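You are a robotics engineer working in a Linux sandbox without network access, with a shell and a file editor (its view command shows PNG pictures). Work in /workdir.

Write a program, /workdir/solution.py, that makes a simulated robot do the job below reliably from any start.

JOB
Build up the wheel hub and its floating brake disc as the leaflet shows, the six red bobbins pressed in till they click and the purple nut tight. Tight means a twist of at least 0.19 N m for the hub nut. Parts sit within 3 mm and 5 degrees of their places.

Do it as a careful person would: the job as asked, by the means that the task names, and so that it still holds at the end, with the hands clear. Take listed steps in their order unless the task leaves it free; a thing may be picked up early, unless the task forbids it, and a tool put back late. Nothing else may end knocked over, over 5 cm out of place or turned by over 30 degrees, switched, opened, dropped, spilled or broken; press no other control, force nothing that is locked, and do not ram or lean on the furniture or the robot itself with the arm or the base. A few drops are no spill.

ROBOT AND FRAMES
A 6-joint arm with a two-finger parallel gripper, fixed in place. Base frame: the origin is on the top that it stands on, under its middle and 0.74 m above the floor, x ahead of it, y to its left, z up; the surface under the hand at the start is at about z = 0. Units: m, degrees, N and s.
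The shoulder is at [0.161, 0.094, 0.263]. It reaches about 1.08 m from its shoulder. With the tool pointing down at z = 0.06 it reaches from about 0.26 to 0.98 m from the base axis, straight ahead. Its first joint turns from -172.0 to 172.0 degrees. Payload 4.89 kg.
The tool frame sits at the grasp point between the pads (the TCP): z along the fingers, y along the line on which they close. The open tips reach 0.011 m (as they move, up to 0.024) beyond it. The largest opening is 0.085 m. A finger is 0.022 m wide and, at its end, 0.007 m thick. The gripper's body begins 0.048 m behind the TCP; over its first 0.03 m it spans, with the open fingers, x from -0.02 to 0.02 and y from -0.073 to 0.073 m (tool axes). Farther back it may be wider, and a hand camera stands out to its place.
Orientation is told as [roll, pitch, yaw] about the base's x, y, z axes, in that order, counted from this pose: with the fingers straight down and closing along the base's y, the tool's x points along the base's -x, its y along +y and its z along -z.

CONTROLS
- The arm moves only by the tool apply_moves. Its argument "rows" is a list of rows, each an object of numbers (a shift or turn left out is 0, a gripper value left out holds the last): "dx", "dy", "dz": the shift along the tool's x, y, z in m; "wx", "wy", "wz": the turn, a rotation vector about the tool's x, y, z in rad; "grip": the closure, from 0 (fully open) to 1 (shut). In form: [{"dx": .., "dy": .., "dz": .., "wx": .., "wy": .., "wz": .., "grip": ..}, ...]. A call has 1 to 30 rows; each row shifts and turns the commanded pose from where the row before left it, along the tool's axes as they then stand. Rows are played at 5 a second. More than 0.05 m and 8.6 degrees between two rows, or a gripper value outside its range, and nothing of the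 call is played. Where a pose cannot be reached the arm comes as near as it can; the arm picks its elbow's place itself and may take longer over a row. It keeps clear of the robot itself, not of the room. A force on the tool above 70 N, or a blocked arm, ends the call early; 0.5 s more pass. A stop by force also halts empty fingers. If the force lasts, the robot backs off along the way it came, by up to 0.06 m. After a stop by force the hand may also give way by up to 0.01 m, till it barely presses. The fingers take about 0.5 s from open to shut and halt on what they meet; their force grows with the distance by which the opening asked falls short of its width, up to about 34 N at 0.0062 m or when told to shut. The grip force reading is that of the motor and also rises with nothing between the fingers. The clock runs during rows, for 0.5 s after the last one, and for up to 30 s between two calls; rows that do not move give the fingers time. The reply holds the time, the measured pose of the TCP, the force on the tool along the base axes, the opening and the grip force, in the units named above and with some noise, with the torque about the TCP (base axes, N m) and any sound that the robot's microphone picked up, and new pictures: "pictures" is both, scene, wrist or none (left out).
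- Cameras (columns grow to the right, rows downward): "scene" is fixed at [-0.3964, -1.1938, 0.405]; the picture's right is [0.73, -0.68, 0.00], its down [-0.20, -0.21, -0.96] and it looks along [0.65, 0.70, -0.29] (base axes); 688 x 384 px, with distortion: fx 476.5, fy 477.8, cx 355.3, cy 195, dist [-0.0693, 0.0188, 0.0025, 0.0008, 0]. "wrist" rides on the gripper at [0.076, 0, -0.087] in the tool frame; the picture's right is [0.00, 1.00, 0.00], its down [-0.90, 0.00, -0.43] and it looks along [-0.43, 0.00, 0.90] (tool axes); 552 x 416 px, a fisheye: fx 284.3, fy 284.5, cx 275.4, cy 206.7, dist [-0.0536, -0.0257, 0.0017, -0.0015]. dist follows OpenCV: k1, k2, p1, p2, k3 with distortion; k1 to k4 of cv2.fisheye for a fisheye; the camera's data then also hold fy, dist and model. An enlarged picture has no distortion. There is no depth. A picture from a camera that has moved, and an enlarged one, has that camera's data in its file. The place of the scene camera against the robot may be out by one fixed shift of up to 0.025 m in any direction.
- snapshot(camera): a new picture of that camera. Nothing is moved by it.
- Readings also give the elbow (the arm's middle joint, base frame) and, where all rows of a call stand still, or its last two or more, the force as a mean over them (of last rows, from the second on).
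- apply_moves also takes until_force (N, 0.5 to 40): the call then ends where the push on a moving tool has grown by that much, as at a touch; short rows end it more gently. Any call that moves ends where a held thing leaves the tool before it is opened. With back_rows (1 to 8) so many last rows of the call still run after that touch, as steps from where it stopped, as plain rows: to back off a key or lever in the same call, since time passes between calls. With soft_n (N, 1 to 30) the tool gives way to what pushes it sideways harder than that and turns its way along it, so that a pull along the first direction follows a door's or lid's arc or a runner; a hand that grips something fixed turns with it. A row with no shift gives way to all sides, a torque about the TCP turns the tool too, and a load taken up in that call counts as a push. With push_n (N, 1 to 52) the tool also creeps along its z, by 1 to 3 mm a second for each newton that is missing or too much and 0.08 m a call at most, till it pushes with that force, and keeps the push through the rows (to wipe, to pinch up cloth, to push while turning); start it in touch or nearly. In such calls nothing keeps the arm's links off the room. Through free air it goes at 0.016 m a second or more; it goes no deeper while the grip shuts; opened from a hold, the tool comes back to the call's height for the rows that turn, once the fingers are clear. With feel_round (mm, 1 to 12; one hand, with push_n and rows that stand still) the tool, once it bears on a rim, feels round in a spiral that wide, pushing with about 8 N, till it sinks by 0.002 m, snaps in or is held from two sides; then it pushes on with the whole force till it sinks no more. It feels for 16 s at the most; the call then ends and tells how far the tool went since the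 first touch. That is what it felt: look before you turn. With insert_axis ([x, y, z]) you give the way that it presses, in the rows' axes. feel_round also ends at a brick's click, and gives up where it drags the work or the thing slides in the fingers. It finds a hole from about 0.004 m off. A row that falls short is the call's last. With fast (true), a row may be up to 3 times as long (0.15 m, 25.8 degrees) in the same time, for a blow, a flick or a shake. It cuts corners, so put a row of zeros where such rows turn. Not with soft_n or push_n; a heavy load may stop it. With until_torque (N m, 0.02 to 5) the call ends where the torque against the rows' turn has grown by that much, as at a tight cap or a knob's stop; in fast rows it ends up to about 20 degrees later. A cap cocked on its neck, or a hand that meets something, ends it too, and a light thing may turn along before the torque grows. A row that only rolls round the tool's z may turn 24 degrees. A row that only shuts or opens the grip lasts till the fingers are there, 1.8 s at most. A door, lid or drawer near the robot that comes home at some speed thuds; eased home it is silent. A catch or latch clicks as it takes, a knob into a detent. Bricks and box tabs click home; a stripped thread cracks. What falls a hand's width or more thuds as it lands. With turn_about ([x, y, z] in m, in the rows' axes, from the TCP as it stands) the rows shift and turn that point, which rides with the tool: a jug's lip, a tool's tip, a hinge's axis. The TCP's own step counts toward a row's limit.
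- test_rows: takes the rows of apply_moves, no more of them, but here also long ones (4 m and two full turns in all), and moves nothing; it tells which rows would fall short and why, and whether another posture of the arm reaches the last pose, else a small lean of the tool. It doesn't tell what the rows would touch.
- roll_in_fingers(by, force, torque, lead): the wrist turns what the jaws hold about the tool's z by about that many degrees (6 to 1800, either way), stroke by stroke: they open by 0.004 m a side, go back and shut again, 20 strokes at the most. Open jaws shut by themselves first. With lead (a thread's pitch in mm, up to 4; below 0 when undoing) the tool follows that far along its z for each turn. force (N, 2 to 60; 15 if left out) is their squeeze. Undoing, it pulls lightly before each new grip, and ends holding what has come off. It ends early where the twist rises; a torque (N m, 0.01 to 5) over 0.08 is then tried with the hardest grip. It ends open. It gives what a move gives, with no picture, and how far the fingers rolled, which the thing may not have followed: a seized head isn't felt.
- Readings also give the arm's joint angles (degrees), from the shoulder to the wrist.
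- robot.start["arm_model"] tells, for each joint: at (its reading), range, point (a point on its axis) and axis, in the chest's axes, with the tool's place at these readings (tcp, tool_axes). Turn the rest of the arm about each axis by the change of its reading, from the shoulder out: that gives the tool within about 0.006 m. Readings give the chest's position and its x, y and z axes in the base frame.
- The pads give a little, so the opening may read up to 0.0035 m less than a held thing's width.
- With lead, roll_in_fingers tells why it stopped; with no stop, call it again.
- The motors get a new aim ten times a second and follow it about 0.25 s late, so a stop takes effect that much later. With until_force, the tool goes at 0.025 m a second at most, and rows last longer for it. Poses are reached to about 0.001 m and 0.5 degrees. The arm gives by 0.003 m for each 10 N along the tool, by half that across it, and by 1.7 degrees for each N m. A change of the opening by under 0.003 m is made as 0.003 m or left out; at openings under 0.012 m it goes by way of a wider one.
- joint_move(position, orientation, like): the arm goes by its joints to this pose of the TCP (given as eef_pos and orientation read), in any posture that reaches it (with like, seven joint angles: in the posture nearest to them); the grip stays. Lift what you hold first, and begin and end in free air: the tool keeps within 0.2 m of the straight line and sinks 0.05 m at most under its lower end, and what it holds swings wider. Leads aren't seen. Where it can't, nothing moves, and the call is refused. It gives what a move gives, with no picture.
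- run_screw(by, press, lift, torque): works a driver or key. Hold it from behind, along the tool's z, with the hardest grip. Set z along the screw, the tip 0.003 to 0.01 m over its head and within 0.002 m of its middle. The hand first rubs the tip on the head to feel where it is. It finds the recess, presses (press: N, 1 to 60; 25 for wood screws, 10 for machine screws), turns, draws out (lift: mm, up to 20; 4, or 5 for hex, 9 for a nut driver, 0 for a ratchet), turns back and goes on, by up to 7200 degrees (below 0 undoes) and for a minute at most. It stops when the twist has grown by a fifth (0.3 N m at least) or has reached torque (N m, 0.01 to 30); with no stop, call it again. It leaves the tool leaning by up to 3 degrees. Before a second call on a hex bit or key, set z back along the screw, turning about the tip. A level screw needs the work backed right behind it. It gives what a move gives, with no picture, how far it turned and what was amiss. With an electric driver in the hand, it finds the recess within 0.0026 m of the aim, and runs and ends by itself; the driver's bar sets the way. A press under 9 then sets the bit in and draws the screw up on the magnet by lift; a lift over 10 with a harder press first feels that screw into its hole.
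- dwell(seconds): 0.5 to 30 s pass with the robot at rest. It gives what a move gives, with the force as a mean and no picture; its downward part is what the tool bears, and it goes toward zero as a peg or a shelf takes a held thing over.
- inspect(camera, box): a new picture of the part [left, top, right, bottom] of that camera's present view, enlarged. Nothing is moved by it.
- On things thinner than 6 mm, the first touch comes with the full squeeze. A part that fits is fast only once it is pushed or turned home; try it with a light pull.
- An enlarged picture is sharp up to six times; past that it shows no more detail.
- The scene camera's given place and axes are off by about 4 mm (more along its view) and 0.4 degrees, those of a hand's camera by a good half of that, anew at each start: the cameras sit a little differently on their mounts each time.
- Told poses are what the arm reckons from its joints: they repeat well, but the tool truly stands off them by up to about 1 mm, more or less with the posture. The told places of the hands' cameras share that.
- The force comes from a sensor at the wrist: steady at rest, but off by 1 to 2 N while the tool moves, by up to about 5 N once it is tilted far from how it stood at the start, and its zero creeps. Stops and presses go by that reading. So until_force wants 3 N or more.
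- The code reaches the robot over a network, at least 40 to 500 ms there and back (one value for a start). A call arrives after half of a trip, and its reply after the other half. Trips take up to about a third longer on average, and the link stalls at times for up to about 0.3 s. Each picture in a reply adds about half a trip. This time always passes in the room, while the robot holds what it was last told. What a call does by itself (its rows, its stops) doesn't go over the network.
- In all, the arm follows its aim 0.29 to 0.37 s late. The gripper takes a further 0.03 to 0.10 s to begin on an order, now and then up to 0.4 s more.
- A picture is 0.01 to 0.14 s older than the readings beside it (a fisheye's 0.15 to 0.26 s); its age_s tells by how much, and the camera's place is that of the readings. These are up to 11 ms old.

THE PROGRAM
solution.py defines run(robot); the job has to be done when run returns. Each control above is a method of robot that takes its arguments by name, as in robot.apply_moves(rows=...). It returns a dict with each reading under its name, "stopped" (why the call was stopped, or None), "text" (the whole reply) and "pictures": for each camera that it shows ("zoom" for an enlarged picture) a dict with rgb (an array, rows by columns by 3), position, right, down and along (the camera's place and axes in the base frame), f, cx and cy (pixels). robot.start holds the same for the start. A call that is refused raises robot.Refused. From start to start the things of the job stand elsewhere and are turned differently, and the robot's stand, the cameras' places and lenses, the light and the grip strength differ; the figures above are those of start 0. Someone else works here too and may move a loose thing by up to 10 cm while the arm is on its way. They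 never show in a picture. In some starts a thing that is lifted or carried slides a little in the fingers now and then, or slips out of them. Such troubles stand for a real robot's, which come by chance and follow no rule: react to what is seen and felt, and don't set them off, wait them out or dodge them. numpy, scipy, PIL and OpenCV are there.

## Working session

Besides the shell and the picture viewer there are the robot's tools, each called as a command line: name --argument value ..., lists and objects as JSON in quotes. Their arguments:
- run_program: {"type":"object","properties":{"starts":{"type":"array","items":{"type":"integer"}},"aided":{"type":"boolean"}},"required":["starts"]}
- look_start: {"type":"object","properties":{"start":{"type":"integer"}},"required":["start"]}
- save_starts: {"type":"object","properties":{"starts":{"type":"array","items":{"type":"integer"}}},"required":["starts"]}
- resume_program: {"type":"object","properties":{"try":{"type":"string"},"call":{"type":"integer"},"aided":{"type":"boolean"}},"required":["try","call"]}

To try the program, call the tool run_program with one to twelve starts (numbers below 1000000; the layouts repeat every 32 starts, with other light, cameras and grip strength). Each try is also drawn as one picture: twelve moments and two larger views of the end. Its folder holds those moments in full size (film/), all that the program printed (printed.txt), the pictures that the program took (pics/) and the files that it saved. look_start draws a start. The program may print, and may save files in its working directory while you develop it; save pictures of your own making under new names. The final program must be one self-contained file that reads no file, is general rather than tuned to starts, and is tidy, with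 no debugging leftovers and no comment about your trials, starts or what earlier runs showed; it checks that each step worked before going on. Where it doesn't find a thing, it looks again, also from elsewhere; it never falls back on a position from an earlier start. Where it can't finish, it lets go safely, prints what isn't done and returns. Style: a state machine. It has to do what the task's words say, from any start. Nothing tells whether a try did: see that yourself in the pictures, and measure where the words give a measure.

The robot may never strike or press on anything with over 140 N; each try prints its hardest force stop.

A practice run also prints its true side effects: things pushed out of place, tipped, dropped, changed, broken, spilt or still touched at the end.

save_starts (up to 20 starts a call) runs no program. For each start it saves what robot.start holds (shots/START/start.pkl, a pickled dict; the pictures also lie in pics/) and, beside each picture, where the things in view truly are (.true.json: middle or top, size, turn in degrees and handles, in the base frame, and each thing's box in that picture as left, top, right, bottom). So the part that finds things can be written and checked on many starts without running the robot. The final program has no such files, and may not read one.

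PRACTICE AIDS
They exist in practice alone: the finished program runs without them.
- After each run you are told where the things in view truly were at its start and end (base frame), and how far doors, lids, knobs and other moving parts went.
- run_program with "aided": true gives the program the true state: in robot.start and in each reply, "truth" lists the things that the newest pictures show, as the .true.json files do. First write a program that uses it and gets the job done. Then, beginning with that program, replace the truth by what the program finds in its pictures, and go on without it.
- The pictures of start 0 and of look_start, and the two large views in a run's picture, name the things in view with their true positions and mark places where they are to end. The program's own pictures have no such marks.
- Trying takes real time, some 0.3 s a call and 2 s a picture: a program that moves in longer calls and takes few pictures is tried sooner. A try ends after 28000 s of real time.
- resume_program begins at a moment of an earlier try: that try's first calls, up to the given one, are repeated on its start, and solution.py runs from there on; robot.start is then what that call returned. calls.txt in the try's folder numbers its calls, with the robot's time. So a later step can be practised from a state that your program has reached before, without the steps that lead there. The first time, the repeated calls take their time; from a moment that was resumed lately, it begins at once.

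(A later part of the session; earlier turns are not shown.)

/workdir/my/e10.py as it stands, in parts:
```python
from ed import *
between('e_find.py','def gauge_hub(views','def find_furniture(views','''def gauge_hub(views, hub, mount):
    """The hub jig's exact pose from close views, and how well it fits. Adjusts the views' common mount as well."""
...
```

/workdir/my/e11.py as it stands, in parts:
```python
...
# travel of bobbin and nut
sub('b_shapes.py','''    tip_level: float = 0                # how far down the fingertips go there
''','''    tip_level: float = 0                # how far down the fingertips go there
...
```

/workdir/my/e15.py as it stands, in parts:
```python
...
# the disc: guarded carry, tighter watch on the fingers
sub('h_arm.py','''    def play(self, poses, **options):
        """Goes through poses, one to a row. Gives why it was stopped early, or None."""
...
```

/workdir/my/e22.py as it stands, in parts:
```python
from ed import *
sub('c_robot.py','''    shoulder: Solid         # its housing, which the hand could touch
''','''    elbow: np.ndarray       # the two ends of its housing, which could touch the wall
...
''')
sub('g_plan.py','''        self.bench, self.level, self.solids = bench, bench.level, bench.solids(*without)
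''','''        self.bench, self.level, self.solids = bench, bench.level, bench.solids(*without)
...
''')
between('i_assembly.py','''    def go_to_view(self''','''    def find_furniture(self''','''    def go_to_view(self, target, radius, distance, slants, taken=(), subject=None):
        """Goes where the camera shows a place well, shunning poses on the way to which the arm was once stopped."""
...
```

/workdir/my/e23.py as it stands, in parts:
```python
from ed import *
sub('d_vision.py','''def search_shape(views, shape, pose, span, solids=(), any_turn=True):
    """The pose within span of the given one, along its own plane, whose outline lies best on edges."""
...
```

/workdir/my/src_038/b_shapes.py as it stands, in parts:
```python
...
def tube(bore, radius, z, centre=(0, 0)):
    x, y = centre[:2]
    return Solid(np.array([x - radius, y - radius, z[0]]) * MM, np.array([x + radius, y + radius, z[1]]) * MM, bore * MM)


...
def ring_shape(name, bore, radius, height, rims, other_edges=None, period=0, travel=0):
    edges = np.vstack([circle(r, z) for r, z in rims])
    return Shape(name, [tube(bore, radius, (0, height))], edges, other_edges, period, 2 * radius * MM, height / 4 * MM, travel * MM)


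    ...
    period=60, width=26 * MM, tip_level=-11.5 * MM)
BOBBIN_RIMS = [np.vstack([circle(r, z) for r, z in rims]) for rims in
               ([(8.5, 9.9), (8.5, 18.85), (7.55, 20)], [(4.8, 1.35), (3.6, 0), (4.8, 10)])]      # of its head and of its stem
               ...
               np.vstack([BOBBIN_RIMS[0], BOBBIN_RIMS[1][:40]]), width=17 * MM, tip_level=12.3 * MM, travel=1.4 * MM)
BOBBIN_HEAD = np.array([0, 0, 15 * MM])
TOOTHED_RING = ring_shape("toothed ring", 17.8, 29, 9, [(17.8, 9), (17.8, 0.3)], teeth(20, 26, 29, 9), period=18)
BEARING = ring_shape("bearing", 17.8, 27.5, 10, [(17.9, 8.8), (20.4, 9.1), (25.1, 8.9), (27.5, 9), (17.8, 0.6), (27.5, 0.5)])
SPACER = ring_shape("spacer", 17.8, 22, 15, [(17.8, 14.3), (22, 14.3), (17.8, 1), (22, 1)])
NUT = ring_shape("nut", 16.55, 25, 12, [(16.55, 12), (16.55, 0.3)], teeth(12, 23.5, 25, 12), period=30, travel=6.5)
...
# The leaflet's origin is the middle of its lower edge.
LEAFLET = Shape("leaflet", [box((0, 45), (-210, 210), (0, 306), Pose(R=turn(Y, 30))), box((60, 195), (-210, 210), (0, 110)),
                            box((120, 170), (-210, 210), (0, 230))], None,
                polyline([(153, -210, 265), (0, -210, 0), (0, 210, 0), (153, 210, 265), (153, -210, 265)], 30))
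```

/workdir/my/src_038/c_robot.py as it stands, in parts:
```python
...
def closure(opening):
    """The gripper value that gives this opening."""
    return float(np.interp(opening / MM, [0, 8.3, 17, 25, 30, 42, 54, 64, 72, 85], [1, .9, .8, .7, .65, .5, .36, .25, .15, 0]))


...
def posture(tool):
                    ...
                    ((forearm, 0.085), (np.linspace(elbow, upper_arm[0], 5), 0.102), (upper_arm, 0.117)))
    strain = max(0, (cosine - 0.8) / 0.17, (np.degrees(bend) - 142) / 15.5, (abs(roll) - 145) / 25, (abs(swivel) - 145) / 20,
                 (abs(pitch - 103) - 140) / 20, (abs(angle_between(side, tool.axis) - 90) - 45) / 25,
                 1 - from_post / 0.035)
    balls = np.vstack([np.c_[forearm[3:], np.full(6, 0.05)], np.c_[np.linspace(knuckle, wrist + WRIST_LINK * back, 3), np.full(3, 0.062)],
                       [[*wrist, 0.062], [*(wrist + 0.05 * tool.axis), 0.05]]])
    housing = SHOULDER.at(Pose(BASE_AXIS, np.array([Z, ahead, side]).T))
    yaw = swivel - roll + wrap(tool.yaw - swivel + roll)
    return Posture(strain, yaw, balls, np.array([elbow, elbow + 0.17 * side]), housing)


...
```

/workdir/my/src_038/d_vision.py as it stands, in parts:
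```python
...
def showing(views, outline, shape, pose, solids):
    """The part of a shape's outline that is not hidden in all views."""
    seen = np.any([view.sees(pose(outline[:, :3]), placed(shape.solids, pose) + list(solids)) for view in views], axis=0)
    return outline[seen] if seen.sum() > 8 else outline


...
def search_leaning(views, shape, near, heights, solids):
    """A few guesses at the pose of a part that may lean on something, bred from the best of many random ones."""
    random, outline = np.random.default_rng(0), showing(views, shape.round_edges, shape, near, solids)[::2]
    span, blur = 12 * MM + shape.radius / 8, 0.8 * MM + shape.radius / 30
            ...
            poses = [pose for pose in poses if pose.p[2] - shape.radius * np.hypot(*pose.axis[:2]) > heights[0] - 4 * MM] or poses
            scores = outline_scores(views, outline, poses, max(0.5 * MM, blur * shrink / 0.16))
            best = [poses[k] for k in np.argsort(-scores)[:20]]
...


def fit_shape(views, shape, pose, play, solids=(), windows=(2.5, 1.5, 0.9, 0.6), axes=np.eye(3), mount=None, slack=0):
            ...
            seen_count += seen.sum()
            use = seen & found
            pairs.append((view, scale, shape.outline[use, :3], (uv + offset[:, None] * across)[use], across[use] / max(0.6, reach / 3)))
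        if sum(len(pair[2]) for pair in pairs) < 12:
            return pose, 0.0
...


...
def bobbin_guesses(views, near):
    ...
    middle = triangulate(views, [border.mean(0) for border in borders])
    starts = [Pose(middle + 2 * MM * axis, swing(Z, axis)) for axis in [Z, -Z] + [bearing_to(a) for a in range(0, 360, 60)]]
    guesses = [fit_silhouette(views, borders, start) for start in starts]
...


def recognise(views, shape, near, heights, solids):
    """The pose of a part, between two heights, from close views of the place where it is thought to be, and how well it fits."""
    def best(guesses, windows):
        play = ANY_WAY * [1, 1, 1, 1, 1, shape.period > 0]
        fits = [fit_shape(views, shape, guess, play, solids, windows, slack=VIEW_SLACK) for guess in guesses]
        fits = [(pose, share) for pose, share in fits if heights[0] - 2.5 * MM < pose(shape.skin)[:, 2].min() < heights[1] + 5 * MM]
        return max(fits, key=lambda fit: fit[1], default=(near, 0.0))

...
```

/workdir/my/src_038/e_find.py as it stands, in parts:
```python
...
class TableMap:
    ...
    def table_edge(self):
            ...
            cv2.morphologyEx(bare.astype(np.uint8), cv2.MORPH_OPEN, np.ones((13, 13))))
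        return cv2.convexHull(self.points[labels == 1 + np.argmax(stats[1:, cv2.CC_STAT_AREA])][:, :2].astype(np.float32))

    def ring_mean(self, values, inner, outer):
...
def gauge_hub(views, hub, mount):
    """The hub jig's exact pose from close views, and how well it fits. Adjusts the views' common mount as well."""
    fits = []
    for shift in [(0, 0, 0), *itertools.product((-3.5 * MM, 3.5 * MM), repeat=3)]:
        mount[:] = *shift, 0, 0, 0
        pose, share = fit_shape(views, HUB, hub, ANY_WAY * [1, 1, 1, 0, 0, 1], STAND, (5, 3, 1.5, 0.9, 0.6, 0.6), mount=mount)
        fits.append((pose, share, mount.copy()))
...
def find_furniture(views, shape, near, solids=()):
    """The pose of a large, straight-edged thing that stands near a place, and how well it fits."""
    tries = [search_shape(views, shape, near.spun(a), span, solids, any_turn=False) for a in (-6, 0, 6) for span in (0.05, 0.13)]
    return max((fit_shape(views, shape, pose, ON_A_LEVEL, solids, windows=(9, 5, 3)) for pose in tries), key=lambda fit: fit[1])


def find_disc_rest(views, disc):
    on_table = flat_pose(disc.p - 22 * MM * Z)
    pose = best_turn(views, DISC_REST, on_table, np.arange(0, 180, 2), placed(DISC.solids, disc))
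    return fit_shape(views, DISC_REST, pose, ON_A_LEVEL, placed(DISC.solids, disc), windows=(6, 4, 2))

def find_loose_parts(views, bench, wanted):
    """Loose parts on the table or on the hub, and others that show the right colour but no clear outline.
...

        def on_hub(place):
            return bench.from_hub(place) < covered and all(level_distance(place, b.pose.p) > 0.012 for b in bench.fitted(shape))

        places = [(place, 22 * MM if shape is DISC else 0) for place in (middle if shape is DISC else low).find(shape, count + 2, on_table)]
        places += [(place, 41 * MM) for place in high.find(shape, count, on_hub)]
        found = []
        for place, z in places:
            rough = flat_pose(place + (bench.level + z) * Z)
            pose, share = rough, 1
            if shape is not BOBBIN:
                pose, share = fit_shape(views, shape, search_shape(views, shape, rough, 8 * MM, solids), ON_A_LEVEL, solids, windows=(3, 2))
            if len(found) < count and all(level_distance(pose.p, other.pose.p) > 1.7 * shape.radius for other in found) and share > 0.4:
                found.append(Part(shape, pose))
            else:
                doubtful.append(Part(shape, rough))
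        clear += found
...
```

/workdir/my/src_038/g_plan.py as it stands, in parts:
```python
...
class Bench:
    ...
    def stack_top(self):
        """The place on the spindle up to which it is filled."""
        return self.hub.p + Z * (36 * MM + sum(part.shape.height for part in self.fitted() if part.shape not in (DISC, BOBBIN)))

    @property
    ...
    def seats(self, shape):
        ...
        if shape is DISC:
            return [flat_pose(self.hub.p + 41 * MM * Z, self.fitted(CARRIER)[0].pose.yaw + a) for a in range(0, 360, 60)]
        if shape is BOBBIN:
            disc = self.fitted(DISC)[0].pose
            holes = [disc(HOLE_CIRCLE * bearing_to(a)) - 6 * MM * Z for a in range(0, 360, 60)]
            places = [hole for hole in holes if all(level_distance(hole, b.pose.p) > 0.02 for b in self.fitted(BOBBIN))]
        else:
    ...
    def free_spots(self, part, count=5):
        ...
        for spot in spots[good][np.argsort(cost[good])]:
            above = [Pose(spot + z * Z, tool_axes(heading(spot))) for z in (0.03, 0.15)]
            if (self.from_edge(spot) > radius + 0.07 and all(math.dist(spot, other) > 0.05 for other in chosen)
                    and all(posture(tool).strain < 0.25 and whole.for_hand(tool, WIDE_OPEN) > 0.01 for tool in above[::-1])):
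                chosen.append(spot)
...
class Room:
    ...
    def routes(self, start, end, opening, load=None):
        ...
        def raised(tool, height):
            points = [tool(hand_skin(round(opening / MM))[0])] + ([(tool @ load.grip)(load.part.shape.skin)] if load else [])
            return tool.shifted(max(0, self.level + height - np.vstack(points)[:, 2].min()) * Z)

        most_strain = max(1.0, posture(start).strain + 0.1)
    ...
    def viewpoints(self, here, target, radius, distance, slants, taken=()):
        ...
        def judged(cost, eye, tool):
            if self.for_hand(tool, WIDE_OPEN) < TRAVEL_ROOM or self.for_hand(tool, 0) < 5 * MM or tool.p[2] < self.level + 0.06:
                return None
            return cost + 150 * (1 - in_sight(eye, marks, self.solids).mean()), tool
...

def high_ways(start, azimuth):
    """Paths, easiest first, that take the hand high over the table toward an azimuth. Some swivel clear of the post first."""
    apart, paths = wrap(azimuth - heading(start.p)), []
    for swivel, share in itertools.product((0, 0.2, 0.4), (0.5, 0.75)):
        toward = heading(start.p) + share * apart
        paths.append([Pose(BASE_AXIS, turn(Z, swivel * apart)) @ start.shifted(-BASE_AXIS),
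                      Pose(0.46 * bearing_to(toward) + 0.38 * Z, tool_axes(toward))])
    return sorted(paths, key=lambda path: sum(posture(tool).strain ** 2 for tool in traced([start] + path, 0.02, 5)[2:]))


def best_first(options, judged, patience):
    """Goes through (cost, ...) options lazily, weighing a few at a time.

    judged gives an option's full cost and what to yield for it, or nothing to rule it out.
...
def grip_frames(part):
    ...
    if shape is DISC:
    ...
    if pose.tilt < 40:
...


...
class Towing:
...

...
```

```bash
cd /workdir/my && cat > e24.py <<'EOF'
from ed import *
f='b_shapes.py'
sub(f,'''    return Solid(np.array([x - radius, y - radius, z[0]]) * MM, np.array([x + radius, y + radius, z[1]]) * MM, bore * MM)
''','''    low, high = np.array([[x - radius, y - radius, z[0]], [x + radius, y + radius, z[1]]]) * MM
    return Solid(low, high, bore * MM)
''')
sub(f,'''edges, other_edges, period, 2 * radius * MM, height / 4 * MM, travel * MM)''','''edges, other_edges, period,
                 width=2 * radius * MM, tip_level=height / 4 * MM, travel=travel * MM)''')
between(f,'BOBBIN_RIMS = ','BOBBIN_HEAD =','''BOBBIN_RIMS = [np.vstack([circle(8.5, 9.9), circle(8.5, 18.85), circle(7.55, 20)]),     # of its head
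               np.vstack([circle(4.8, 1.35), circle(3.6, 0), circle(4.8, 10)])]         # of its stem
BOBBIN = Shape(
    "bobbin", [tube(0, 8.5, (10, 18.9)), tube(0, 7.5, (18, 20)), tube(0, 4.8, (1.3, 10)), tube(0, 3.6, (0, 2))],
    np.vstack([BOBBIN_RIMS[0], BOBBIN_RIMS[1][:40]]),
    width=17 * MM, tip_level=12.3 * MM, travel=1.4 * MM)
''')
sub(f,'''27.5, 10, [(17.9, 8.8)''','''27.5, 10,
                     [(17.9, 8.8)''')
between(f,'LEAFLET = Shape','\n\n','''LEAFLET = Shape(
    "leaflet",
    [box((0, 45), (-210, 210), (0, 306), Pose(R=turn(Y, 30))), box((60, 195), (-210, 210), (0, 110)),
     box((120, 170), (-210, 210), (0, 230))], None,
    polyline([(153, -210, 265), (0, -210, 0), (0, 210, 0), (153, 210, 265), (153, -210, 265)], 30))''')
f='c_robot.py'
sub(f,'''54, 64, 72, 85], [1, .9, .8, .7, .65, .5, .36, .25, .15, 0]))''','''54, 64, 72, 85],
                           [1, 0.9, 0.8, 0.7, 0.65, 0.5, 0.36, 0.25, 0.15, 0]))''')
between(f,'    strain = max(0,','    housing = ','''    strain = max(0, (cosine - 0.8) / 0.17, (np.degrees(bend) - 142) / 15.5, (abs(roll) - 145) / 25,
                 (abs(swivel) - 145) / 20, (abs(pitch - 103) - 140) / 20,
                 (abs(angle_between(side, tool.axis) - 90) - 45) / 25, 1 - from_post / 0.035)
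    balls = np.vstack([np.c_[forearm[3:], np.full(6, 0.05)],
                       np.c_[np.linspace(knuckle, wrist + WRIST_LINK * back, 3), np.full(3, 0.062)],
                       [[*wrist, 0.062], [*(wrist + 0.05 * tool.axis), 0.05]]])
''')
f='d_vision.py'
sub(f,'''    seen = np.any([view.sees(pose(outline[:, :3]), placed(shape.solids, pose) + list(solids)) for view in views], axis=0)
''','''    screens = placed(shape.solids, pose) + list(solids)
    seen = np.any([view.sees(pose(outline[:, :3]), screens) for view in views], axis=0)
''')
between(f,'    random, outline = np.random.default_rng(0)','            scores = outline_scores(views, outline, poses, max','''    def lowest(pose):
        return pose.p[2] - shape.radius * np.hypot(*pose.axis[:2])

    random, outline = np.random.default_rng(0), showing(views, shape.round_edges, shape, near, solids)[::2]
    span, blur = 12 * MM + shape.radius / 8, 0.8 * MM + shape.radius / 30
    spread = np.array([span, span, np.ptp(heights) / 2, 28, 28, 0])
    middle = Pose([*near.p[:2], np.mean(heights)])
    families = [[nudged(middle, change * spread, np.eye(3)) for change in random.uniform(-1, 1, (1500, 6))]
                for _ in range(4)]
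    for shrink in (0.16, 0.12, 0.09, 0.06, 0.04, 0.025):
        for index, poses in enumerate(families):
            poses = [pose for pose in poses if lowest(pose) > heights[0] - 4 * MM] or poses
''')
sub(f,'''            use = seen & found
            pairs.append((view, scale, shape.outline[use, :3], (uv + offset[:, None] * across)[use], across[use] / max(0.6, reach / 3)))
''','''            use, targets = seen & found, uv + offset[:, None] * across
            pairs.append((view, scale, shape.outline[use, :3], targets[use], across[use] / max(0.6, reach / 3)))
''')
between(f,'    starts = [Pose(middle + 2 * MM','\n\ndef recognise','''    axes = [Z, -Z] + [bearing_to(a) for a in range(0, 360, 60)]
    starts = [Pose(middle + 2 * MM * axis, swing(Z, axis)) for axis in axes]
    guesses = [fit_silhouette(views, borders, start) for start in starts]
    plumb = [Pose(guess(BOBBIN_HEAD), start.R) @ Pose(-BOBBIN_HEAD) for guess, start in zip(guesses[:2], starts)]
    return guesses + plumb
''')
sub(f,'''    """The pose of a part, between two heights, from close views of the place where it is thought to be, and how well it fits."""''',
'''    """The pose of a part, between two heights, from close views of where it is thought to be, and how well it fits."""''')
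sub(f,'''        fits = [(pose, share) for pose, share in fits if heights[0]''','''        fits = [(pose, share) for pose, share in fits
                if heights[0]''')
f='e_find.py'
sub(f,'''        return cv2.convexHull(self.points[labels == 1 + np.argmax(stats[1:, cv2.CC_STAT_AREA])][:, :2].astype(np.float32))
''','''        largest = labels == 1 + np.argmax(stats[1:, cv2.CC_STAT_AREA])
        return cv2.convexHull(self.points[largest][:, :2].astype(np.float32))
''')
sub(f,'''    fits = []
    for shift in''','''    fits, play = [], ANY_WAY * [1, 1, 1, 0, 0, 1]
    for shift in''')
sub(f,'''fit_shape(views, HUB, hub, ANY_WAY * [1, 1, 1, 0, 0, 1], STAND,''','''fit_shape(views, HUB, hub, play, STAND,''')
between(f,'    tries = [search_shape(views, shape, near.spun','\n\ndef find_disc_rest','''    tries = [search_shape(views, shape, near.spun(a), span, solids, any_turn=False)
             for a in (-6, 0, 6) for span in (0.05, 0.13)]
    fits = [fit_shape(views, shape, pose, ON_A_LEVEL, solids, windows=(9, 5, 3)) for pose in tries]
    return max(fits, key=lambda fit: fit[1])
''')
between(f,'        def on_hub(place):','                found.append(Part(shape, pose))','''        def on_hub(place):
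            return bench.from_hub(place) < covered and apart(place, bench.fitted(shape), 0.012)

        table_map, lying_at = (middle, 22 * MM) if shape is DISC else (low, 0)
        places = [(place, lying_at) for place in table_map.find(shape, count + 2, on_table)]
        places += [(place, 41 * MM) for place in high.find(shape, count, on_hub)]
        found = []
        for place, z in places:
            rough = flat_pose(place + (bench.level + z) * Z)
            pose, share = rough, 1
            if shape is not BOBBIN:
                pose = search_shape(views, shape, rough, 8 * MM, solids)
                pose, share = fit_shape(views, shape, pose, ON_A_LEVEL, solids, windows=(3, 2))
            if len(found) < count and apart(pose.p, found, 1.7 * shape.radius) and share > 0.4:
''')
sub(f,'''def find_loose_parts(''','''def apart(place, parts, distance):
    return all(level_distance(place, part.pose.p) > distance for part in parts)


def find_loose_parts(''')
f='g_plan.py'
sub(f,'''        return self.hub.p + Z * (36 * MM + sum(part.shape.height for part in self.fitted() if part.shape not in (DISC, BOBBIN)))
''','''        heights = [part.shape.height for part in self.fitted() if part.shape not in (DISC, BOBBIN)]
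        return self.hub.p + Z * (36 * MM + sum(heights))
''')
sub(f,'''            return [flat_pose(self.hub.p + 41 * MM * Z, self.fitted(CARRIER)[0].pose.yaw + a) for a in range(0, 360, 60)]
''','''            carrier = self.fitted(CARRIER)[0].pose
            return [flat_pose(self.hub.p + 41 * MM * Z, carrier.yaw + a) for a in range(0, 360, 60)]
''')
sub(f,'''if all(level_distance(hole, b.pose.p) > 0.02 for b in self.fitted(BOBBIN))]''','''if apart(hole, self.fitted(BOBBIN), 0.02)]''')
sub(f,'''for z in (0.03, 0.15)]
''','''for z in (0.15, 0.03)]
''')
sub(f,'''for tool in above[::-1])):''','''for tool in above)):''')
sub(f,'''            points = [tool(hand_skin(round(opening / MM))[0])] + ([(tool @ load.grip)(load.part.shape.skin)] if load else [])
            return tool.shifted(max(0, self.level + height - np.vstack(points)[:, 2].min()) * Z)
''','''            lowest = tool(hand_skin(round(opening / MM))[0])[:, 2].min()
            if load:
                lowest = min(lowest, (tool @ load.grip)(load.part.shape.skin)[:, 2].min())
            return tool.shifted(max(0, self.level + height - lowest) * Z)
''')
sub(f,'''            if self.for_hand(tool, WIDE_OPEN) < TRAVEL_ROOM or self.for_hand(tool, 0) < 5 * MM or tool.p[2] < self.level + 0.06:
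''','''            low = tool.p[2] < self.level + 0.06
            if low or self.for_hand(tool, WIDE_OPEN) < TRAVEL_ROOM or self.for_hand(tool, 0) < 5 * MM:
''')
between(f,'def high_ways(','\n\ndef best_first','''def high_ways(start, azimuth):
    """Paths, easiest first, that take the hand high over the table toward an azimuth. Some swivel off the post."""
    def strain(path):
        return sum(posture(tool).strain ** 2 for tool in traced([start] + path, 0.02, 5)[2:])

    angle, paths = wrap(azimuth - heading(start.p)), []
    for swivel, share in itertools.product((0, 0.2, 0.4), (0.5, 0.75)):
        toward = heading(start.p) + share * angle
        paths.append([Pose(BASE_AXIS, turn(Z, swivel * angle)) @ start.shifted(-BASE_AXIS),
                      Pose(0.46 * bearing_to(toward) + 0.38 * Z, tool_axes(toward))])
    return sorted(paths, key=strain)
''')
sub(f,'''((shape.tip_level, 0), (-6 * MM, 12)) for frame in''','''((shape.tip_level, 0), (-6 * MM, 12))
                for frame in''')
sub(f,'''heading(pose.axis) + flip)) for depth in''','''heading(pose.axis) + flip))
            for depth in''')
sub(f,'''    """A disc that lies too flat for a firm grasp. Held by the very fingertips, it is slid up to a prop and tipped onto it."""''',
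'''    """A disc that lies too flat for a firm grasp: the very fingertips slide it up to a prop and tip it onto that."""''')
sub(f,'''if shape is not LEAFLET for solid in''','''if shape is not LEAFLET
                 for solid in''')
sub(f,'''np.arange(0.01, 0.34, 0.005) if distance''','''np.arange(0.01, 0.34, 0.005)
                        if distance''')
sub(f,'''            return path and (cost + berth.cost + 100 * tool.distance_to(path[0]) + 900 * path[1].distance_to(path[2]), berth)
''','''            if not path:
                return None
            return cost + berth.cost + 100 * tool.distance_to(path[0]) + 900 * path[1].distance_to(path[2]), berth
''')
between(f,'        tools = [grasp_tool(frame, 0, DISC.width)','\n\n','''        frames = rim_frames(disc, 1.1 * MM + max(0, room.level - disc.p[2]))
        tools = [grasp_tool(frame, 0, DISC.width) for frame in frames]
        options = [(20 * posture(tool).strain + 0.02 * abs(posture(tool).yaw - here_yaw), tool) for tool in tools]
        return best_first(options, judged, 12)''')
f='h_arm.py'
sub(f,'''easing in and out of each leg of a path. The heavy disc goes by feel, in short hops.''','''easing in and out of each leg. The heavy disc goes by feel, in short hops.''')
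f='i_assembly.py'
sub(f,'''IN_HAND = np.array([3 * MM, 1 * MM, 1.5 * MM, 1.5, 4, 4])   # play of a held part; y is the closing line, z the part's axis''',
'''IN_HAND = np.array([3 * MM, 1 * MM, 1.5 * MM, 1.5, 4, 4])   # play of a held part: y is the closing line, z its axis''')
sub(f,'''            if self.go_to_view(bench.hub((x, y, 0)), 0.08, 0.4, (20, 6, 34), [view.tool for view in before[index:index + 1]]):
''','''            taken = [view.tool for view in before[index:index + 1]]
            if self.go_to_view(bench.hub((x, y, 0)), 0.08, 0.4, (20, 6, 34), taken):
''')
sub(f,'''        hub, share = gauge_hub(views, fit_shape(self.overviews, HUB, bench.hub, ON_A_LEVEL, windows=(6, 4, 2))[0], self.arm.mount)
''','''        rough, _ = fit_shape(self.overviews, HUB, bench.hub, ON_A_LEVEL, windows=(6, 4, 2))
        hub, share = gauge_hub(views, rough, self.arm.mount)
''')
sub(f,'''and part.examined and level_distance(part.middle''','''and part.examined
                    and level_distance(part.middle''')
sub(f,'''        lost = [part for part in known if all(''','''        lost = [part for part in known
                if all(''')
sub(f,'''        crowding = [part for part in bench.loose() if shape in (CARRIER, DISC) and part''','''        crowding = [part for part in bench.loose()
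                    if shape in (CARRIER, DISC) and part''')
sub(f,'''        suspects = [part for part in self.clues if part.shape is shape] + [Part(shape, bench.seats(shape)[0])] * (shape is not BOBBIN)
''','''        suspects = [part for part in self.clues if part.shape is shape]
        if shape is not BOBBIN:
            suspects.append(Part(shape, bench.seats(shape)[0]))
''')
sub(f,'''if other is not part), key=lambda other''','''if other is not part),
                            key=lambda other''')
sub(f,'''        view = arm.close_look(around(berth.tool(tip) if part.shape is DISC else part.middle, part.shape.radius + 8 * MM))
''','''        centre = berth.tool(tip) if part.shape is DISC else part.middle
        view = arm.close_look(around(centre, part.shape.radius + 8 * MM))
''')
sub(f,'''Brings the disc onto a prop, where the fingers can reach past its rim. If they lose it, it only settles on the table.''','''Brings the disc onto a prop, where the fingers can reach past its rim. If they lose it, it only settles.''')
sub(f,'''        tool = min((grasp_tool(frame, 0, NUT.width) for frame in frames), key=lambda tool: abs(posture(tool).yaw - heading(home) + 15))
''','''        tools = [grasp_tool(frame, 0, NUT.width) for frame in frames]
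        tool = min(tools, key=lambda tool: abs(posture(tool).yaw - heading(home) + 15))
''')
sub(f,'''            pose, share = find_furniture(self.overviews, shape, flat_pose([*expected.p[:2], bench.level], expected.yaw), STAND)
''','''            near = flat_pose([*expected.p[:2], bench.level], expected.yaw)
            pose, share = find_furniture(self.overviews, shape, near, STAND)
''')
sub(f,'''Lowers the held part. Where it catches, it gives way and rubs round for the way in. Gives whether it got there.''','''Lowers the held part, rubbing round for the way in where it catches. Gives whether it got there.''')
sub(f,'''Puts the held part on a free spot or, failing that, on what lies beneath it: so with the disc, or a part that sticks.''','''Puts the held part on a free spot. The disc, or a part that sticks, is left on what lies beneath it.''')
EOF
python3 e24.py && python3 lint.py; awk 'length>120 {print FILENAME":"FNR":"length": "$0}' src/*.py; diff -r src_038 src | head -400; cat tp.py | head -60; ls
```

```text
1986 lines; >100:186 >110:70 >120:0 >130:0
diff -r src_038/b_shapes.py src/b_shapes.py
52c52,53
<     return Solid(np.array([x - radius, y - radius, z[0]]) * MM, np.array([x + radius, y + radius, z[1]]) * MM, bore * MM)
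---
>     low, high = np.array([[x - radius, y - radius, z[0]], [x + radius, y + radius, z[1]]]) * MM
>     return Solid(low, high, bore * MM)
137c138,139
<     return Shape(name, [tube(bore, radius, (0, height))], edges, other_edges, period, 2 * radius * MM, height / 4 * MM, travel * MM)
---
>     return Shape(name, [tube(bore, radius, (0, height))], edges, other_edges, period,
>                  width=2 * radius * MM, tip_level=height / 4 * MM, travel=travel * MM)
152,155c154,159
< BOBBIN_RIMS = [np.vstack([circle(r, z) for r, z in rims]) for rims in
<                ([(8.5, 9.9), (8.5, 18.85), (7.55, 20)], [(4.8, 1.35), (3.6, 0), (4.8, 10)])]      # of its head and of its stem
< BOBBIN = Shape("bobbin", [tube(0, 8.5, (10, 18.9)), tube(0, 7.5, (18, 20)), tube(0, 4.8, (1.3, 10)), tube(0, 3.6, (0, 2))],
<                np.vstack([BOBBIN_RIMS[0], BOBBIN_RIMS[1][:40]]), width=17 * MM, tip_level=12.3 * MM, travel=1.4 * MM)
---
> BOBBIN_RIMS = [np.vstack([circle(8.5, 9.9), circle(8.5, 18.85), circle(7.55, 20)]),     # of its head
>                np.vstack([circle(4.8, 1.35), circle(3.6, 0), circle(4.8, 10)])]         # of its stem
> BOBBIN = Shape(
>     "bobbin", [tube(0, 8.5, (10, 18.9)), tube(0, 7.5, (18, 20)), tube(0, 4.8, (1.3, 10)), tube(0, 3.6, (0, 2))],
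>     np.vstack([BOBBIN_RIMS[0], BOBBIN_RIMS[1][:40]]),
>     width=17 * MM, tip_level=12.3 * MM, travel=1.4 * MM)
158c162,163
< BEARING = ring_shape("bearing", 17.8, 27.5, 10, [(17.9, 8.8), (20.4, 9.1), (25.1, 8.9), (27.5, 9), (17.8, 0.6), (27.5, 0.5)])
---
> BEARING = ring_shape("bearing", 17.8, 27.5, 10,
>                      [(17.9, 8.8), (20.4, 9.1), (25.1, 8.9), (27.5, 9), (17.8, 0.6), (27.5, 0.5)])
180,182c185,189
< LEAFLET = Shape("leaflet", [box((0, 45), (-210, 210), (0, 306), Pose(R=turn(Y, 30))), box((60, 195), (-210, 210), (0, 110)),
<                             box((120, 170), (-210, 210), (0, 230))], None,
<                 polyline([(153, -210, 265), (0, -210, 0), (0, 210, 0), (153, 210, 265), (153, -210, 265)], 30))
---
> LEAFLET = Shape(
>     "leaflet",
>     [box((0, 45), (-210, 210), (0, 306), Pose(R=turn(Y, 30))), box((60, 195), (-210, 210), (0, 110)),
>      box((120, 170), (-210, 210), (0, 230))], None,
>     polyline([(153, -210, 265), (0, -210, 0), (0, 210, 0), (153, 210, 265), (153, -210, 265)], 30))
diff -r src_038/c_robot.py src/c_robot.py
20c20,21
<     return float(np.interp(opening / MM, [0, 8.3, 17, 25, 30, 42, 54, 64, 72, 85], [1, .9, .8, .7, .65, .5, .36, .25, .15, 0]))
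---
>     return float(np.interp(opening / MM, [0, 8.3, 17, 25, 30, 42, 54, 64, 72, 85],
>                            [1, 0.9, 0.8, 0.7, 0.65, 0.5, 0.36, 0.25, 0.15, 0]))
79,82c80,84
<     strain = max(0, (cosine - 0.8) / 0.17, (np.degrees(bend) - 142) / 15.5, (abs(roll) - 145) / 25, (abs(swivel) - 145) / 20,
<                  (abs(pitch - 103) - 140) / 20, (abs(angle_between(side, tool.axis) - 90) - 45) / 25,
<                  1 - from_post / 0.035)
<     balls = np.vstack([np.c_[forearm[3:], np.full(6, 0.05)], np.c_[np.linspace(knuckle, wrist + WRIST_LINK * back, 3), np.full(3, 0.062)],
---
>     strain = max(0, (cosine - 0.8) / 0.17, (np.degrees(bend) - 142) / 15.5, (abs(roll) - 145) / 25,
>                  (abs(swivel) - 145) / 20, (abs(pitch - 103) - 140) / 20,
>                  (abs(angle_between(side, tool.axis) - 90) - 45) / 25, 1 - from_post / 0.035)
>     balls = np.vstack([np.c_[forearm[3:], np.full(6, 0.05)],
>                        np.c_[np.linspace(knuckle, wrist + WRIST_LINK * back, 3), np.full(3, 0.062)],
diff -r src_038/d_vision.py src/d_vision.py
173c173,174
<     seen = np.any([view.sees(pose(outline[:, :3]), placed(shape.solids, pose) + list(solids)) for view in views], axis=0)
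---
>     screens = placed(shape.solids, pose) + list(solids)
>     seen = np.any([view.sees(pose(outline[:, :3]), screens) for view in views], axis=0)
194a196,198
>     def lowest(pose):
>         return pose.p[2] - shape.radius * np.hypot(*pose.axis[:2])
> 
199c203,204
<     families = [[nudged(middle, change * spread, np.eye(3)) for change in random.uniform(-1, 1, (1500, 6))] for _ in range(4)]
---
>     families = [[nudged(middle, change * spread, np.eye(3)) for change in random.uniform(-1, 1, (1500, 6))]
>                 for _ in range(4)]
202c207
<             poses = [pose for pose in poses if pose.p[2] - shape.radius * np.hypot(*pose.axis[:2]) > heights[0] - 4 * MM] or poses
---
>             poses = [pose for pose in poses if lowest(pose) > heights[0] - 4 * MM] or poses
248,249c253,254
<             use = seen & found
<             pairs.append((view, scale, shape.outline[use, :3], (uv + offset[:, None] * across)[use], across[use] / max(0.6, reach / 3)))
---
>             use, targets = seen & found, uv + offset[:, None] * across
>             pairs.append((view, scale, shape.outline[use, :3], targets[use], across[use] / max(0.6, reach / 3)))
311c316,317
<     starts = [Pose(middle + 2 * MM * axis, swing(Z, axis)) for axis in [Z, -Z] + [bearing_to(a) for a in range(0, 360, 60)]]
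---
>     axes = [Z, -Z] + [bearing_to(a) for a in range(0, 360, 60)]
>     starts = [Pose(middle + 2 * MM * axis, swing(Z, axis)) for axis in axes]
313c319,320
<     return guesses + [Pose(guess(BOBBIN_HEAD), start.R) @ Pose(-BOBBIN_HEAD) for guess, start in zip(guesses[:2], starts)]
---
>     plumb = [Pose(guess(BOBBIN_HEAD), start.R) @ Pose(-BOBBIN_HEAD) for guess, start in zip(guesses[:2], starts)]
>     return guesses + plumb
317c324
<     """The pose of a part, between two heights, from close views of the place where it is thought to be, and how well it fits."""
---
>     """The pose of a part, between two heights, from close views of where it is thought to be, and how well it fits."""
321c328,329
<         fits = [(pose, share) for pose, share in fits if heights[0] - 2.5 * MM < pose(shape.skin)[:, 2].min() < heights[1] + 5 * MM]
---
>         fits = [(pose, share) for pose, share in fits
>                 if heights[0] - 2.5 * MM < pose(shape.skin)[:, 2].min() < heights[1] + 5 * MM]
diff -r src_038/e_find.py src/e_find.py
44c44,45
<         return cv2.convexHull(self.points[labels == 1 + np.argmax(stats[1:, cv2.CC_STAT_AREA])][:, :2].astype(np.float32))
---
>         largest = labels == 1 + np.argmax(stats[1:, cv2.CC_STAT_AREA])
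>         return cv2.convexHull(self.points[largest][:, :2].astype(np.float32))
101c102
<     fits = []
---
>     fits, play = [], ANY_WAY * [1, 1, 1, 0, 0, 1]
104c105
<         pose, share = fit_shape(views, HUB, hub, ANY_WAY * [1, 1, 1, 0, 0, 1], STAND, (5, 3, 1.5, 0.9, 0.6, 0.6), mount=mount)
---
>         pose, share = fit_shape(views, HUB, hub, play, STAND, (5, 3, 1.5, 0.9, 0.6, 0.6), mount=mount)
112,113c113,116
<     tries = [search_shape(views, shape, near.spun(a), span, solids, any_turn=False) for a in (-6, 0, 6) for span in (0.05, 0.13)]
<     return max((fit_shape(views, shape, pose, ON_A_LEVEL, solids, windows=(9, 5, 3)) for pose in tries), key=lambda fit: fit[1])
---
>     tries = [search_shape(views, shape, near.spun(a), span, solids, any_turn=False)
>              for a in (-6, 0, 6) for span in (0.05, 0.13)]
>     fits = [fit_shape(views, shape, pose, ON_A_LEVEL, solids, windows=(9, 5, 3)) for pose in tries]
>     return max(fits, key=lambda fit: fit[1])
121a125,128
> def apart(place, parts, distance):
>     return all(level_distance(place, part.pose.p) > distance for part in parts)
> 
> 
138c145
<             return bench.from_hub(place) < covered and all(level_distance(place, b.pose.p) > 0.012 for b in bench.fitted(shape))
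---
>             return bench.from_hub(place) < covered and apart(place, bench.fitted(shape), 0.012)
140c147,148
<         places = [(place, 22 * MM if shape is DISC else 0) for place in (middle if shape is DISC else low).find(shape, count + 2, on_table)]
---
>         table_map, lying_at = (middle, 22 * MM) if shape is DISC else (low, 0)
>         places = [(place, lying_at) for place in table_map.find(shape, count + 2, on_table)]
147,148c155,157
<                 pose, share = fit_shape(views, shape, search_shape(views, shape, rough, 8 * MM, solids), ON_A_LEVEL, solids, windows=(3, 2))
<             if len(found) < count and all(level_distance(pose.p, other.pose.p) > 1.7 * shape.radius for other in found) and share > 0.4:
---
>                 pose = search_shape(views, shape, rough, 8 * MM, solids)
>                 pose, share = fit_shape(views, shape, pose, ON_A_LEVEL, solids, windows=(3, 2))
>             if len(found) < count and apart(pose.p, found, 1.7 * shape.radius) and share > 0.4:
diff -r src_038/g_plan.py src/g_plan.py
46c46,47
<         return self.hub.p + Z * (36 * MM + sum(part.shape.height for part in self.fitted() if part.shape not in (DISC, BOBBIN)))
---
>         heights = [part.shape.height for part in self.fitted() if part.shape not in (DISC, BOBBIN)]
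>         return self.hub.p + Z * (36 * MM + sum(heights))
79c80,81
<             return [flat_pose(self.hub.p + 41 * MM * Z, self.fitted(CARRIER)[0].pose.yaw + a) for a in range(0, 360, 60)]
---
>             carrier = self.fitted(CARRIER)[0].pose
>             return [flat_pose(self.hub.p + 41 * MM * Z, carrier.yaw + a) for a in range(0, 360, 60)]
83c85
<             places = [hole for hole in holes if all(level_distance(hole, b.pose.p) > 0.02 for b in self.fitted(BOBBIN))]
---
>             places = [hole for hole in holes if apart(hole, self.fitted(BOBBIN), 0.02)]
116c118
<             above = [Pose(spot + z * Z, tool_axes(heading(spot))) for z in (0.03, 0.15)]
---
>             above = [Pose(spot + z * Z, tool_axes(heading(spot))) for z in (0.15, 0.03)]
118c120
<                     and all(posture(tool).strain < 0.25 and whole.for_hand(tool, WIDE_OPEN) > 0.01 for tool in above[::-1])):
---
>                     and all(posture(tool).strain < 0.25 and whole.for_hand(tool, WIDE_OPEN) > 0.01 for tool in above)):
219,220c221,224
<             points = [tool(hand_skin(round(opening / MM))[0])] + ([(tool @ load.grip)(load.part.shape.skin)] if load else [])
<             return tool.shifted(max(0, self.level + height - np.vstack(points)[:, 2].min()) * Z)
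---
>             lowest = tool(hand_skin(round(opening / MM))[0])[:, 2].min()
>             if load:
>                 lowest = min(lowest, (tool @ load.grip)(load.part.shape.skin)[:, 2].min())
>             return tool.shifted(max(0, self.level + height - lowest) * Z)
252c256,257
<             if self.for_hand(tool, WIDE_OPEN) < TRAVEL_ROOM or self.for_hand(tool, 0) < 5 * MM or tool.p[2] < self.level + 0.06:
---
>             low = tool.p[2] < self.level + 0.06
>             if low or self.for_hand(tool, WIDE_OPEN) < TRAVEL_ROOM or self.for_hand(tool, 0) < 5 * MM:
260,261c265,269
<     """Paths, easiest first, that take the hand high over the table toward an azimuth. Some swivel clear of the post first."""
<     apart, paths = wrap(azimuth - heading(start.p)), []
---
>     """Paths, easiest first, that take the hand high over the table toward an azimuth. Some swivel off the post."""
>     def strain(path):
>         return sum(posture(tool).strain ** 2 for tool in traced([start] + path, 0.02, 5)[2:])
> 
>     angle, paths = wrap(azimuth - heading(start.p)), []
263,264c271,272
<         toward = heading(start.p) + share * apart
<         paths.append([Pose(BASE_AXIS, turn(Z, swivel * apart)) @ start.shifted(-BASE_AXIS),
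---
>         toward = heading(start.p) + share * angle
>         paths.append([Pose(BASE_AXIS, turn(Z, swivel * angle)) @ start.shifted(-BASE_AXIS),
266c274
<     return sorted(paths, key=lambda path: sum(posture(tool).strain ** 2 for tool in traced([start] + path, 0.02, 5)[2:]))
---
>     return sorted(paths, key=strain)
298c306,307
<         return [(cost, frame) for level, cost in ((shape.tip_level, 0), (-6 * MM, 12)) for frame in rim_frames(pose, level)]
---
>         return [(cost, frame) for level, cost in ((shape.tip_level, 0), (-6 * MM, 12))
>                 for frame in rim_frames(pose, level)]
305c314,315
<     return [(0, flat_pose(pose(BOBBIN_HEAD) - depth * MM * Z, heading(pose.axis) + flip)) for depth in (6.8, 4.5) for flip in (0, 180)]
---
>     return [(0, flat_pose(pose(BOBBIN_HEAD) - depth * MM * Z, heading(pose.axis) + flip))
>             for depth in (6.8, 4.5) for flip in (0, 180)]
402c412
<     """A disc that lies too flat for a firm grasp. Held by the very fingertips, it is slid up to a prop and tipped onto it."""
---
>     """A disc that lies too flat for a firm grasp: the very fingertips slide it up to a prop and tip it onto that."""
410c420,421
<         props = [solid for shape, pose in room.bench.furniture.items() if shape is not LEAFLET for solid in placed(shape.solids, pose)]
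---
>         props = [solid for shape, pose in room.bench.furniture.items() if shape is not LEAFLET
>                  for solid in placed(shape.solids, pose)]
417c428,429
<             far = next((far for far in np.arange(0.01, 0.34, 0.005) if distance_to_any(props, rim + far * way).min() < -6 * MM), None)
---
>             far = next((far for far in np.arange(0.01, 0.34, 0.005)
>                         if distance_to_any(props, rim + far * way).min() < -6 * MM), None)
430c442,444
<             return path and (cost + berth.cost + 100 * tool.distance_to(path[0]) + 900 * path[1].distance_to(path[2]), berth)
---
>             if not path:
>                 return None
>             return cost + berth.cost + 100 * tool.distance_to(path[0]) + 900 * path[1].distance_to(path[2]), berth
433,434c447,450
<         tools = [grasp_tool(frame, 0, DISC.width) for frame in rim_frames(disc, 1.1 * MM + max(0, room.level - disc.p[2]))]
<         return best_first([(20 * posture(tool).strain + 0.02 * abs(posture(tool).yaw - here_yaw), tool) for tool in tools], judged, 12)
---
>         frames = rim_frames(disc, 1.1 * MM + max(0, room.level - disc.p[2]))
>         tools = [grasp_tool(frame, 0, DISC.width) for frame in frames]
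>         options = [(20 * posture(tool).strain + 0.02 * abs(posture(tool).yaw - here_yaw), tool) for tool in tools]
>         return best_first(options, judged, 12)
diff -r src_038/h_arm.py src/h_arm.py
87c87
<         """Goes through free air, easing in and out of each leg of a path. The heavy disc goes by feel, in short hops."""
---
>         """Goes through free air, easing in and out of each leg. The heavy disc goes by feel, in short hops."""
diff -r src_038/i_assembly.py src/i_assembly.py
6c6
< IN_HAND = np.array([3 * MM, 1 * MM, 1.5 * MM, 1.5, 4, 4])   # play of a held part; y is the closing line, z the part's axis
---
> IN_HAND = np.array([3 * MM, 1 * MM, 1.5 * MM, 1.5, 4, 4])   # play of a held part: y is the closing line, z its axis
67c67,68
<             if self.go_to_view(bench.hub((x, y, 0)), 0.08, 0.4, (20, 6, 34), [view.tool for view in before[index:index + 1]]):
---
>             taken = [view.tool for view in before[index:index + 1]]
>             if self.go_to_view(bench.hub((x, y, 0)), 0.08, 0.4, (20, 6, 34), taken):
80c81,82
<         hub, share = gauge_hub(views, fit_shape(self.overviews, HUB, bench.hub, ON_A_LEVEL, windows=(6, 4, 2))[0], self.arm.mount)
---
>         rough, _ = fit_shape(self.overviews, HUB, bench.hub, ON_A_LEVEL, windows=(6, 4, 2))
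>         hub, share = gauge_hub(views, rough, self.arm.mount)
92c94,95
<             same = [part for part in known if part.shape is found.shape and part.examined and level_distance(part.middle, found.middle) < 6 * MM]
---
>             same = [part for part in known if part.shape is found.shape and part.examined
>                     and level_distance(part.middle, found.middle) < 6 * MM]
94c97,98
<         lost = [part for part in known if all(level_distance(part.middle, other.middle) > 0.015 for other in bench.loose(part.shape))]
---
>         lost = [part for part in known
>                 if all(level_distance(part.middle, other.middle) > 0.015 for other in bench.loose(part.shape))]
110c114,115
<         crowding = [part for part in bench.loose() if shape in (CARRIER, DISC) and part.shape not in (CARRIER, DISC) and bench.crowds_hub(part)]
---
>         crowding = [part for part in bench.loose()
>                     if shape in (CARRIER, DISC) and part.shape not in (CARRIER, DISC) and bench.crowds_hub(part)]
118c123,125
<         suspects = [part for part in self.clues if part.shape is shape] + [Part(shape, bench.seats(shape)[0])] * (shape is not BOBBIN)
---
>         suspects = [part for part in self.clues if part.shape is shape]
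>         if shape is not BOBBIN:
>             suspects.append(Part(shape, bench.seats(shape)[0]))
147c154,155
<         neighbours = sorted((other for other in bench.loose() if other is not part), key=lambda other: math.dist(other.middle, part.middle) - other.shape.radius)
---
>         neighbours = sorted((other for other in bench.loose() if other is not part),
>                             key=lambda other: math.dist(other.middle, part.middle) - other.shape.radius)
159c167,168
<         view = arm.close_look(around(berth.tool(tip) if part.shape is DISC else part.middle, part.shape.radius + 8 * MM))
---
>         centre = berth.tool(tip) if part.shape is DISC else part.middle
>         view = arm.close_look(around(centre, part.shape.radius + 8 * MM))
184c193
<         """Brings the disc onto a prop, where the fingers can reach past its rim. If they lose it, it only settles on the table."""
---
>         """Brings the disc onto a prop, where the fingers can reach past its rim. If they lose it, it only settles."""
277c286,287
<         tool = min((grasp_tool(frame, 0, NUT.width) for frame in frames), key=lambda tool: abs(posture(tool).yaw - heading(home) + 15))
---
>         tools = [grasp_tool(frame, 0, NUT.width) for frame in frames]
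>         tool = min(tools, key=lambda tool: abs(posture(tool).yaw - heading(home) + 15))
356c366,367
<             pose, share = find_furniture(self.overviews, shape, flat_pose([*expected.p[:2], bench.level], expected.yaw), STAND)
---
>             near = flat_pose([*expected.p[:2], bench.level], expected.yaw)
>             pose, share = find_furniture(self.overviews, shape, near, STAND)
412c423
<         """Lowers the held part. Where it catches, it gives way and rubs round for the way in. Gives whether it got there."""
---
>         """Lowers the held part, rubbing round for the way in where it catches. Gives whether it got there."""
457c468
<         """Puts the held part on a free spot or, failing that, on what lies beneath it: so with the disc, or a part that sticks."""
---
>         """Puts the held part on a free spot. The disc, or a part that sticks, is left on what lies beneath it."""
from dev import *
import time
def bench_of(i):
    T=truth_of(i)
    bs=[flat_pose([*x['centre'][:2],0],x['yaw']+90) for x in T if x['name']=='bobbin board']
    if not bs: return None
    hub=bs[0]@Pose((.15,0,0))
    lt=[flat_pose([*x['centre'][:2],0],x['yaw']+90)@Pose((-.0965,0,0)) for x in T if x['name']=='leaflet'] or [hub@Pose((.162,0,0))]
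    B=Bench(hub,{BOARD:bs[0],LEAFLET:lt[0]})
    for x in T:
        if x['name']=='disc rest': B.furniture[DISC_REST]=flat_pose([*x['centre'][:2],0],x['yaw'])
        if x['name'] in NAMES:
            sh=NAMES[x['name']]; c=np.array(x['centre'])
            if x['tilt']>20:
                R=turn(Z,x['yaw'])@turn(Y,x['tilt']); p=Pose(c,R)@Pose((0,0,-.01)); p=p.shifted(-Z*p(sh.skin)[:,2].min())
            else: p=flat_pose([*c[:2],max(0,x['foot_top_z'][0])],x['yaw'])
            B.parts.append(Part(sh,p,True))
    B.edge=hub(np.array([[-.44,-.6,0],[.35,-.6,0],[.35,.5,0],[-.44,.5,0]]))[:,None,:2].astype(np.float32)
    return B
def do(B,e,here,log):
    room=Room(B,e.part); t=time.time()
    g=next(e.grasps(room,here),None)
    if not g: log.append(f"[no {'park' if e.spots else 'fit'} {e.part.shape.name} {time.time()-t:.0f}s]"); return None
    load=e.load(g.tool); out=e.way_out(room,load)
    v=[]
    for k in range(2): v.append(next(room.viewpoints(here,e.part.middle,e.part.shape.radius,.18,(40,50,28),v)))
    r1=next(Room(B).routes(v[1],g.hover,g.opening),None)
    goal,b=next(e.placings(room,load,out[-1]))
    r2=next(room.routes(out[-1],b.hover,e.part.shape.width,load),None)
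    s=f"{'P:' if e.spots else ''}{e.part.shape.name[:4]}"
    if lean_of(g.tool)>1 or lean_of(b.tool)>5: s+=f" l{lean_of(g.tool):.0f}>{lean_of(b.tool):.0f}"
    if g.cost>8 or b.cost>8: s+=f" c{g.cost:.0f}>{b.cost:.0f}"
    if len(out)>2: s+=f" slide{level_distance(out[0].p,out[-1].p)*1000:.0f}"
    if abs(wrap(v[0].yaw-v[1].yaw))<55: s+=f" v{abs(wrap(v[0].yaw-v[1].yaw)):.0f}"
    if not r1: s+=' NOROUTE1'
    if not r2: s+=' NOROUTE2'
    if time.time()-t>4: s+=f" {time.time()-t:.0f}s"
    log.append(s)
    e.part.pose=goal; e.part.fitted=e.spots is None
    if 100<goal.tilt<140: e.part.pose=Pose([*goal.p[:2],.0085],turn(Z,heading(goal.axis))@turn(Y,90))
    return b.hover
if __name__=='__main__':
  for i in map(int,sys.argv[1:]):
    B=bench_of(i)
    if not B: continue
    here=Pose([.5,0,.35],FINGERS_DOWN); log=[]; t0=time.time()
    for p in sorted(B.loose(),key=lambda p:-p.pose.p[2]):
        if p.shape not in(DISC,CARRIER) and B.crowds_hub(p): here=do(B,Errand(p,B.free_spots(p)),here,log) or do(B,Errand(p,B.free_spots(p),False),here,log) or here
    for sh in [CARRIER,DISC]+[BOBBIN]*6+[TOOTHED_RING,BEARING,SPACER,BEARING,NUT]:
        p=B.loose(sh)[0]
        for k in range(4):
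            h=(p.pose.tilt<40 and do(B,Errand(p),here,log)) or do(B,Errand(p,B.free_spots(p)),here,log) or (p.pose.tilt>40 and do(B,Errand(p,B.free_spots(p),False),here,log))
            if not h: log.append('STUCK '+ps(B.hub.inverse()@p.pose)); p.pose=B.seats(sh)[0]; p.fitted=True; break
            here=h
            if p.fitted: break
    print(i,' | '.join(log),f'{time.time()-t0:.0f}s',flush=True)
a.png
b.png
b0.png
b1.png
b2.png
b3.png
b4.png
b5.png
ba.py
ba2.py
ba3.py
ba_hub.py
base.py
build.py
c.png
d.png
d_vision.bak
dev.py
disc.py
dump.py
e1.py
e10.py
e11.py
e12.py
e13.py
e14.py
e15.py
e16.py
e17.py
e18.py
e19.py
e2.py
e20.py
e21.py
e22.py
e23.py
e24.py
e3.py
e4.py
e5.py
e6.py
e7.py
e8.py
e9.py
ed.py
fits
fits_018_start1.pkl
fits_018_start11.pkl
fits_018_start2.pkl
fits_018_start5.pkl
hand.py
health.py
hold.py
hubpar.pkl
keepfits.py
layouts.png
layouts.py
lint.py
m0.png
m1.png
mont.py
moves.py
o1.txt
o2.txt
reach.pkl
reach.py
reach2.py
reach_pts.pkl
rec.py
replay.py
rows_8607.pkl
rows_8609.pkl
sight_023_start19.pkl
sight_023_start26.pkl
slides.py
src
src_036
src_038
t.py
t2.py
t3.py
t_cal.py
t_margin.py
t_rec.py
t_rows.py
t_start.py
t_tow.py
t_wall.py
tp.py
tp1.txt
tp2.txt
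tp_0.txt
tp_16.txt
tp_24.txt
tp_8.txt
```

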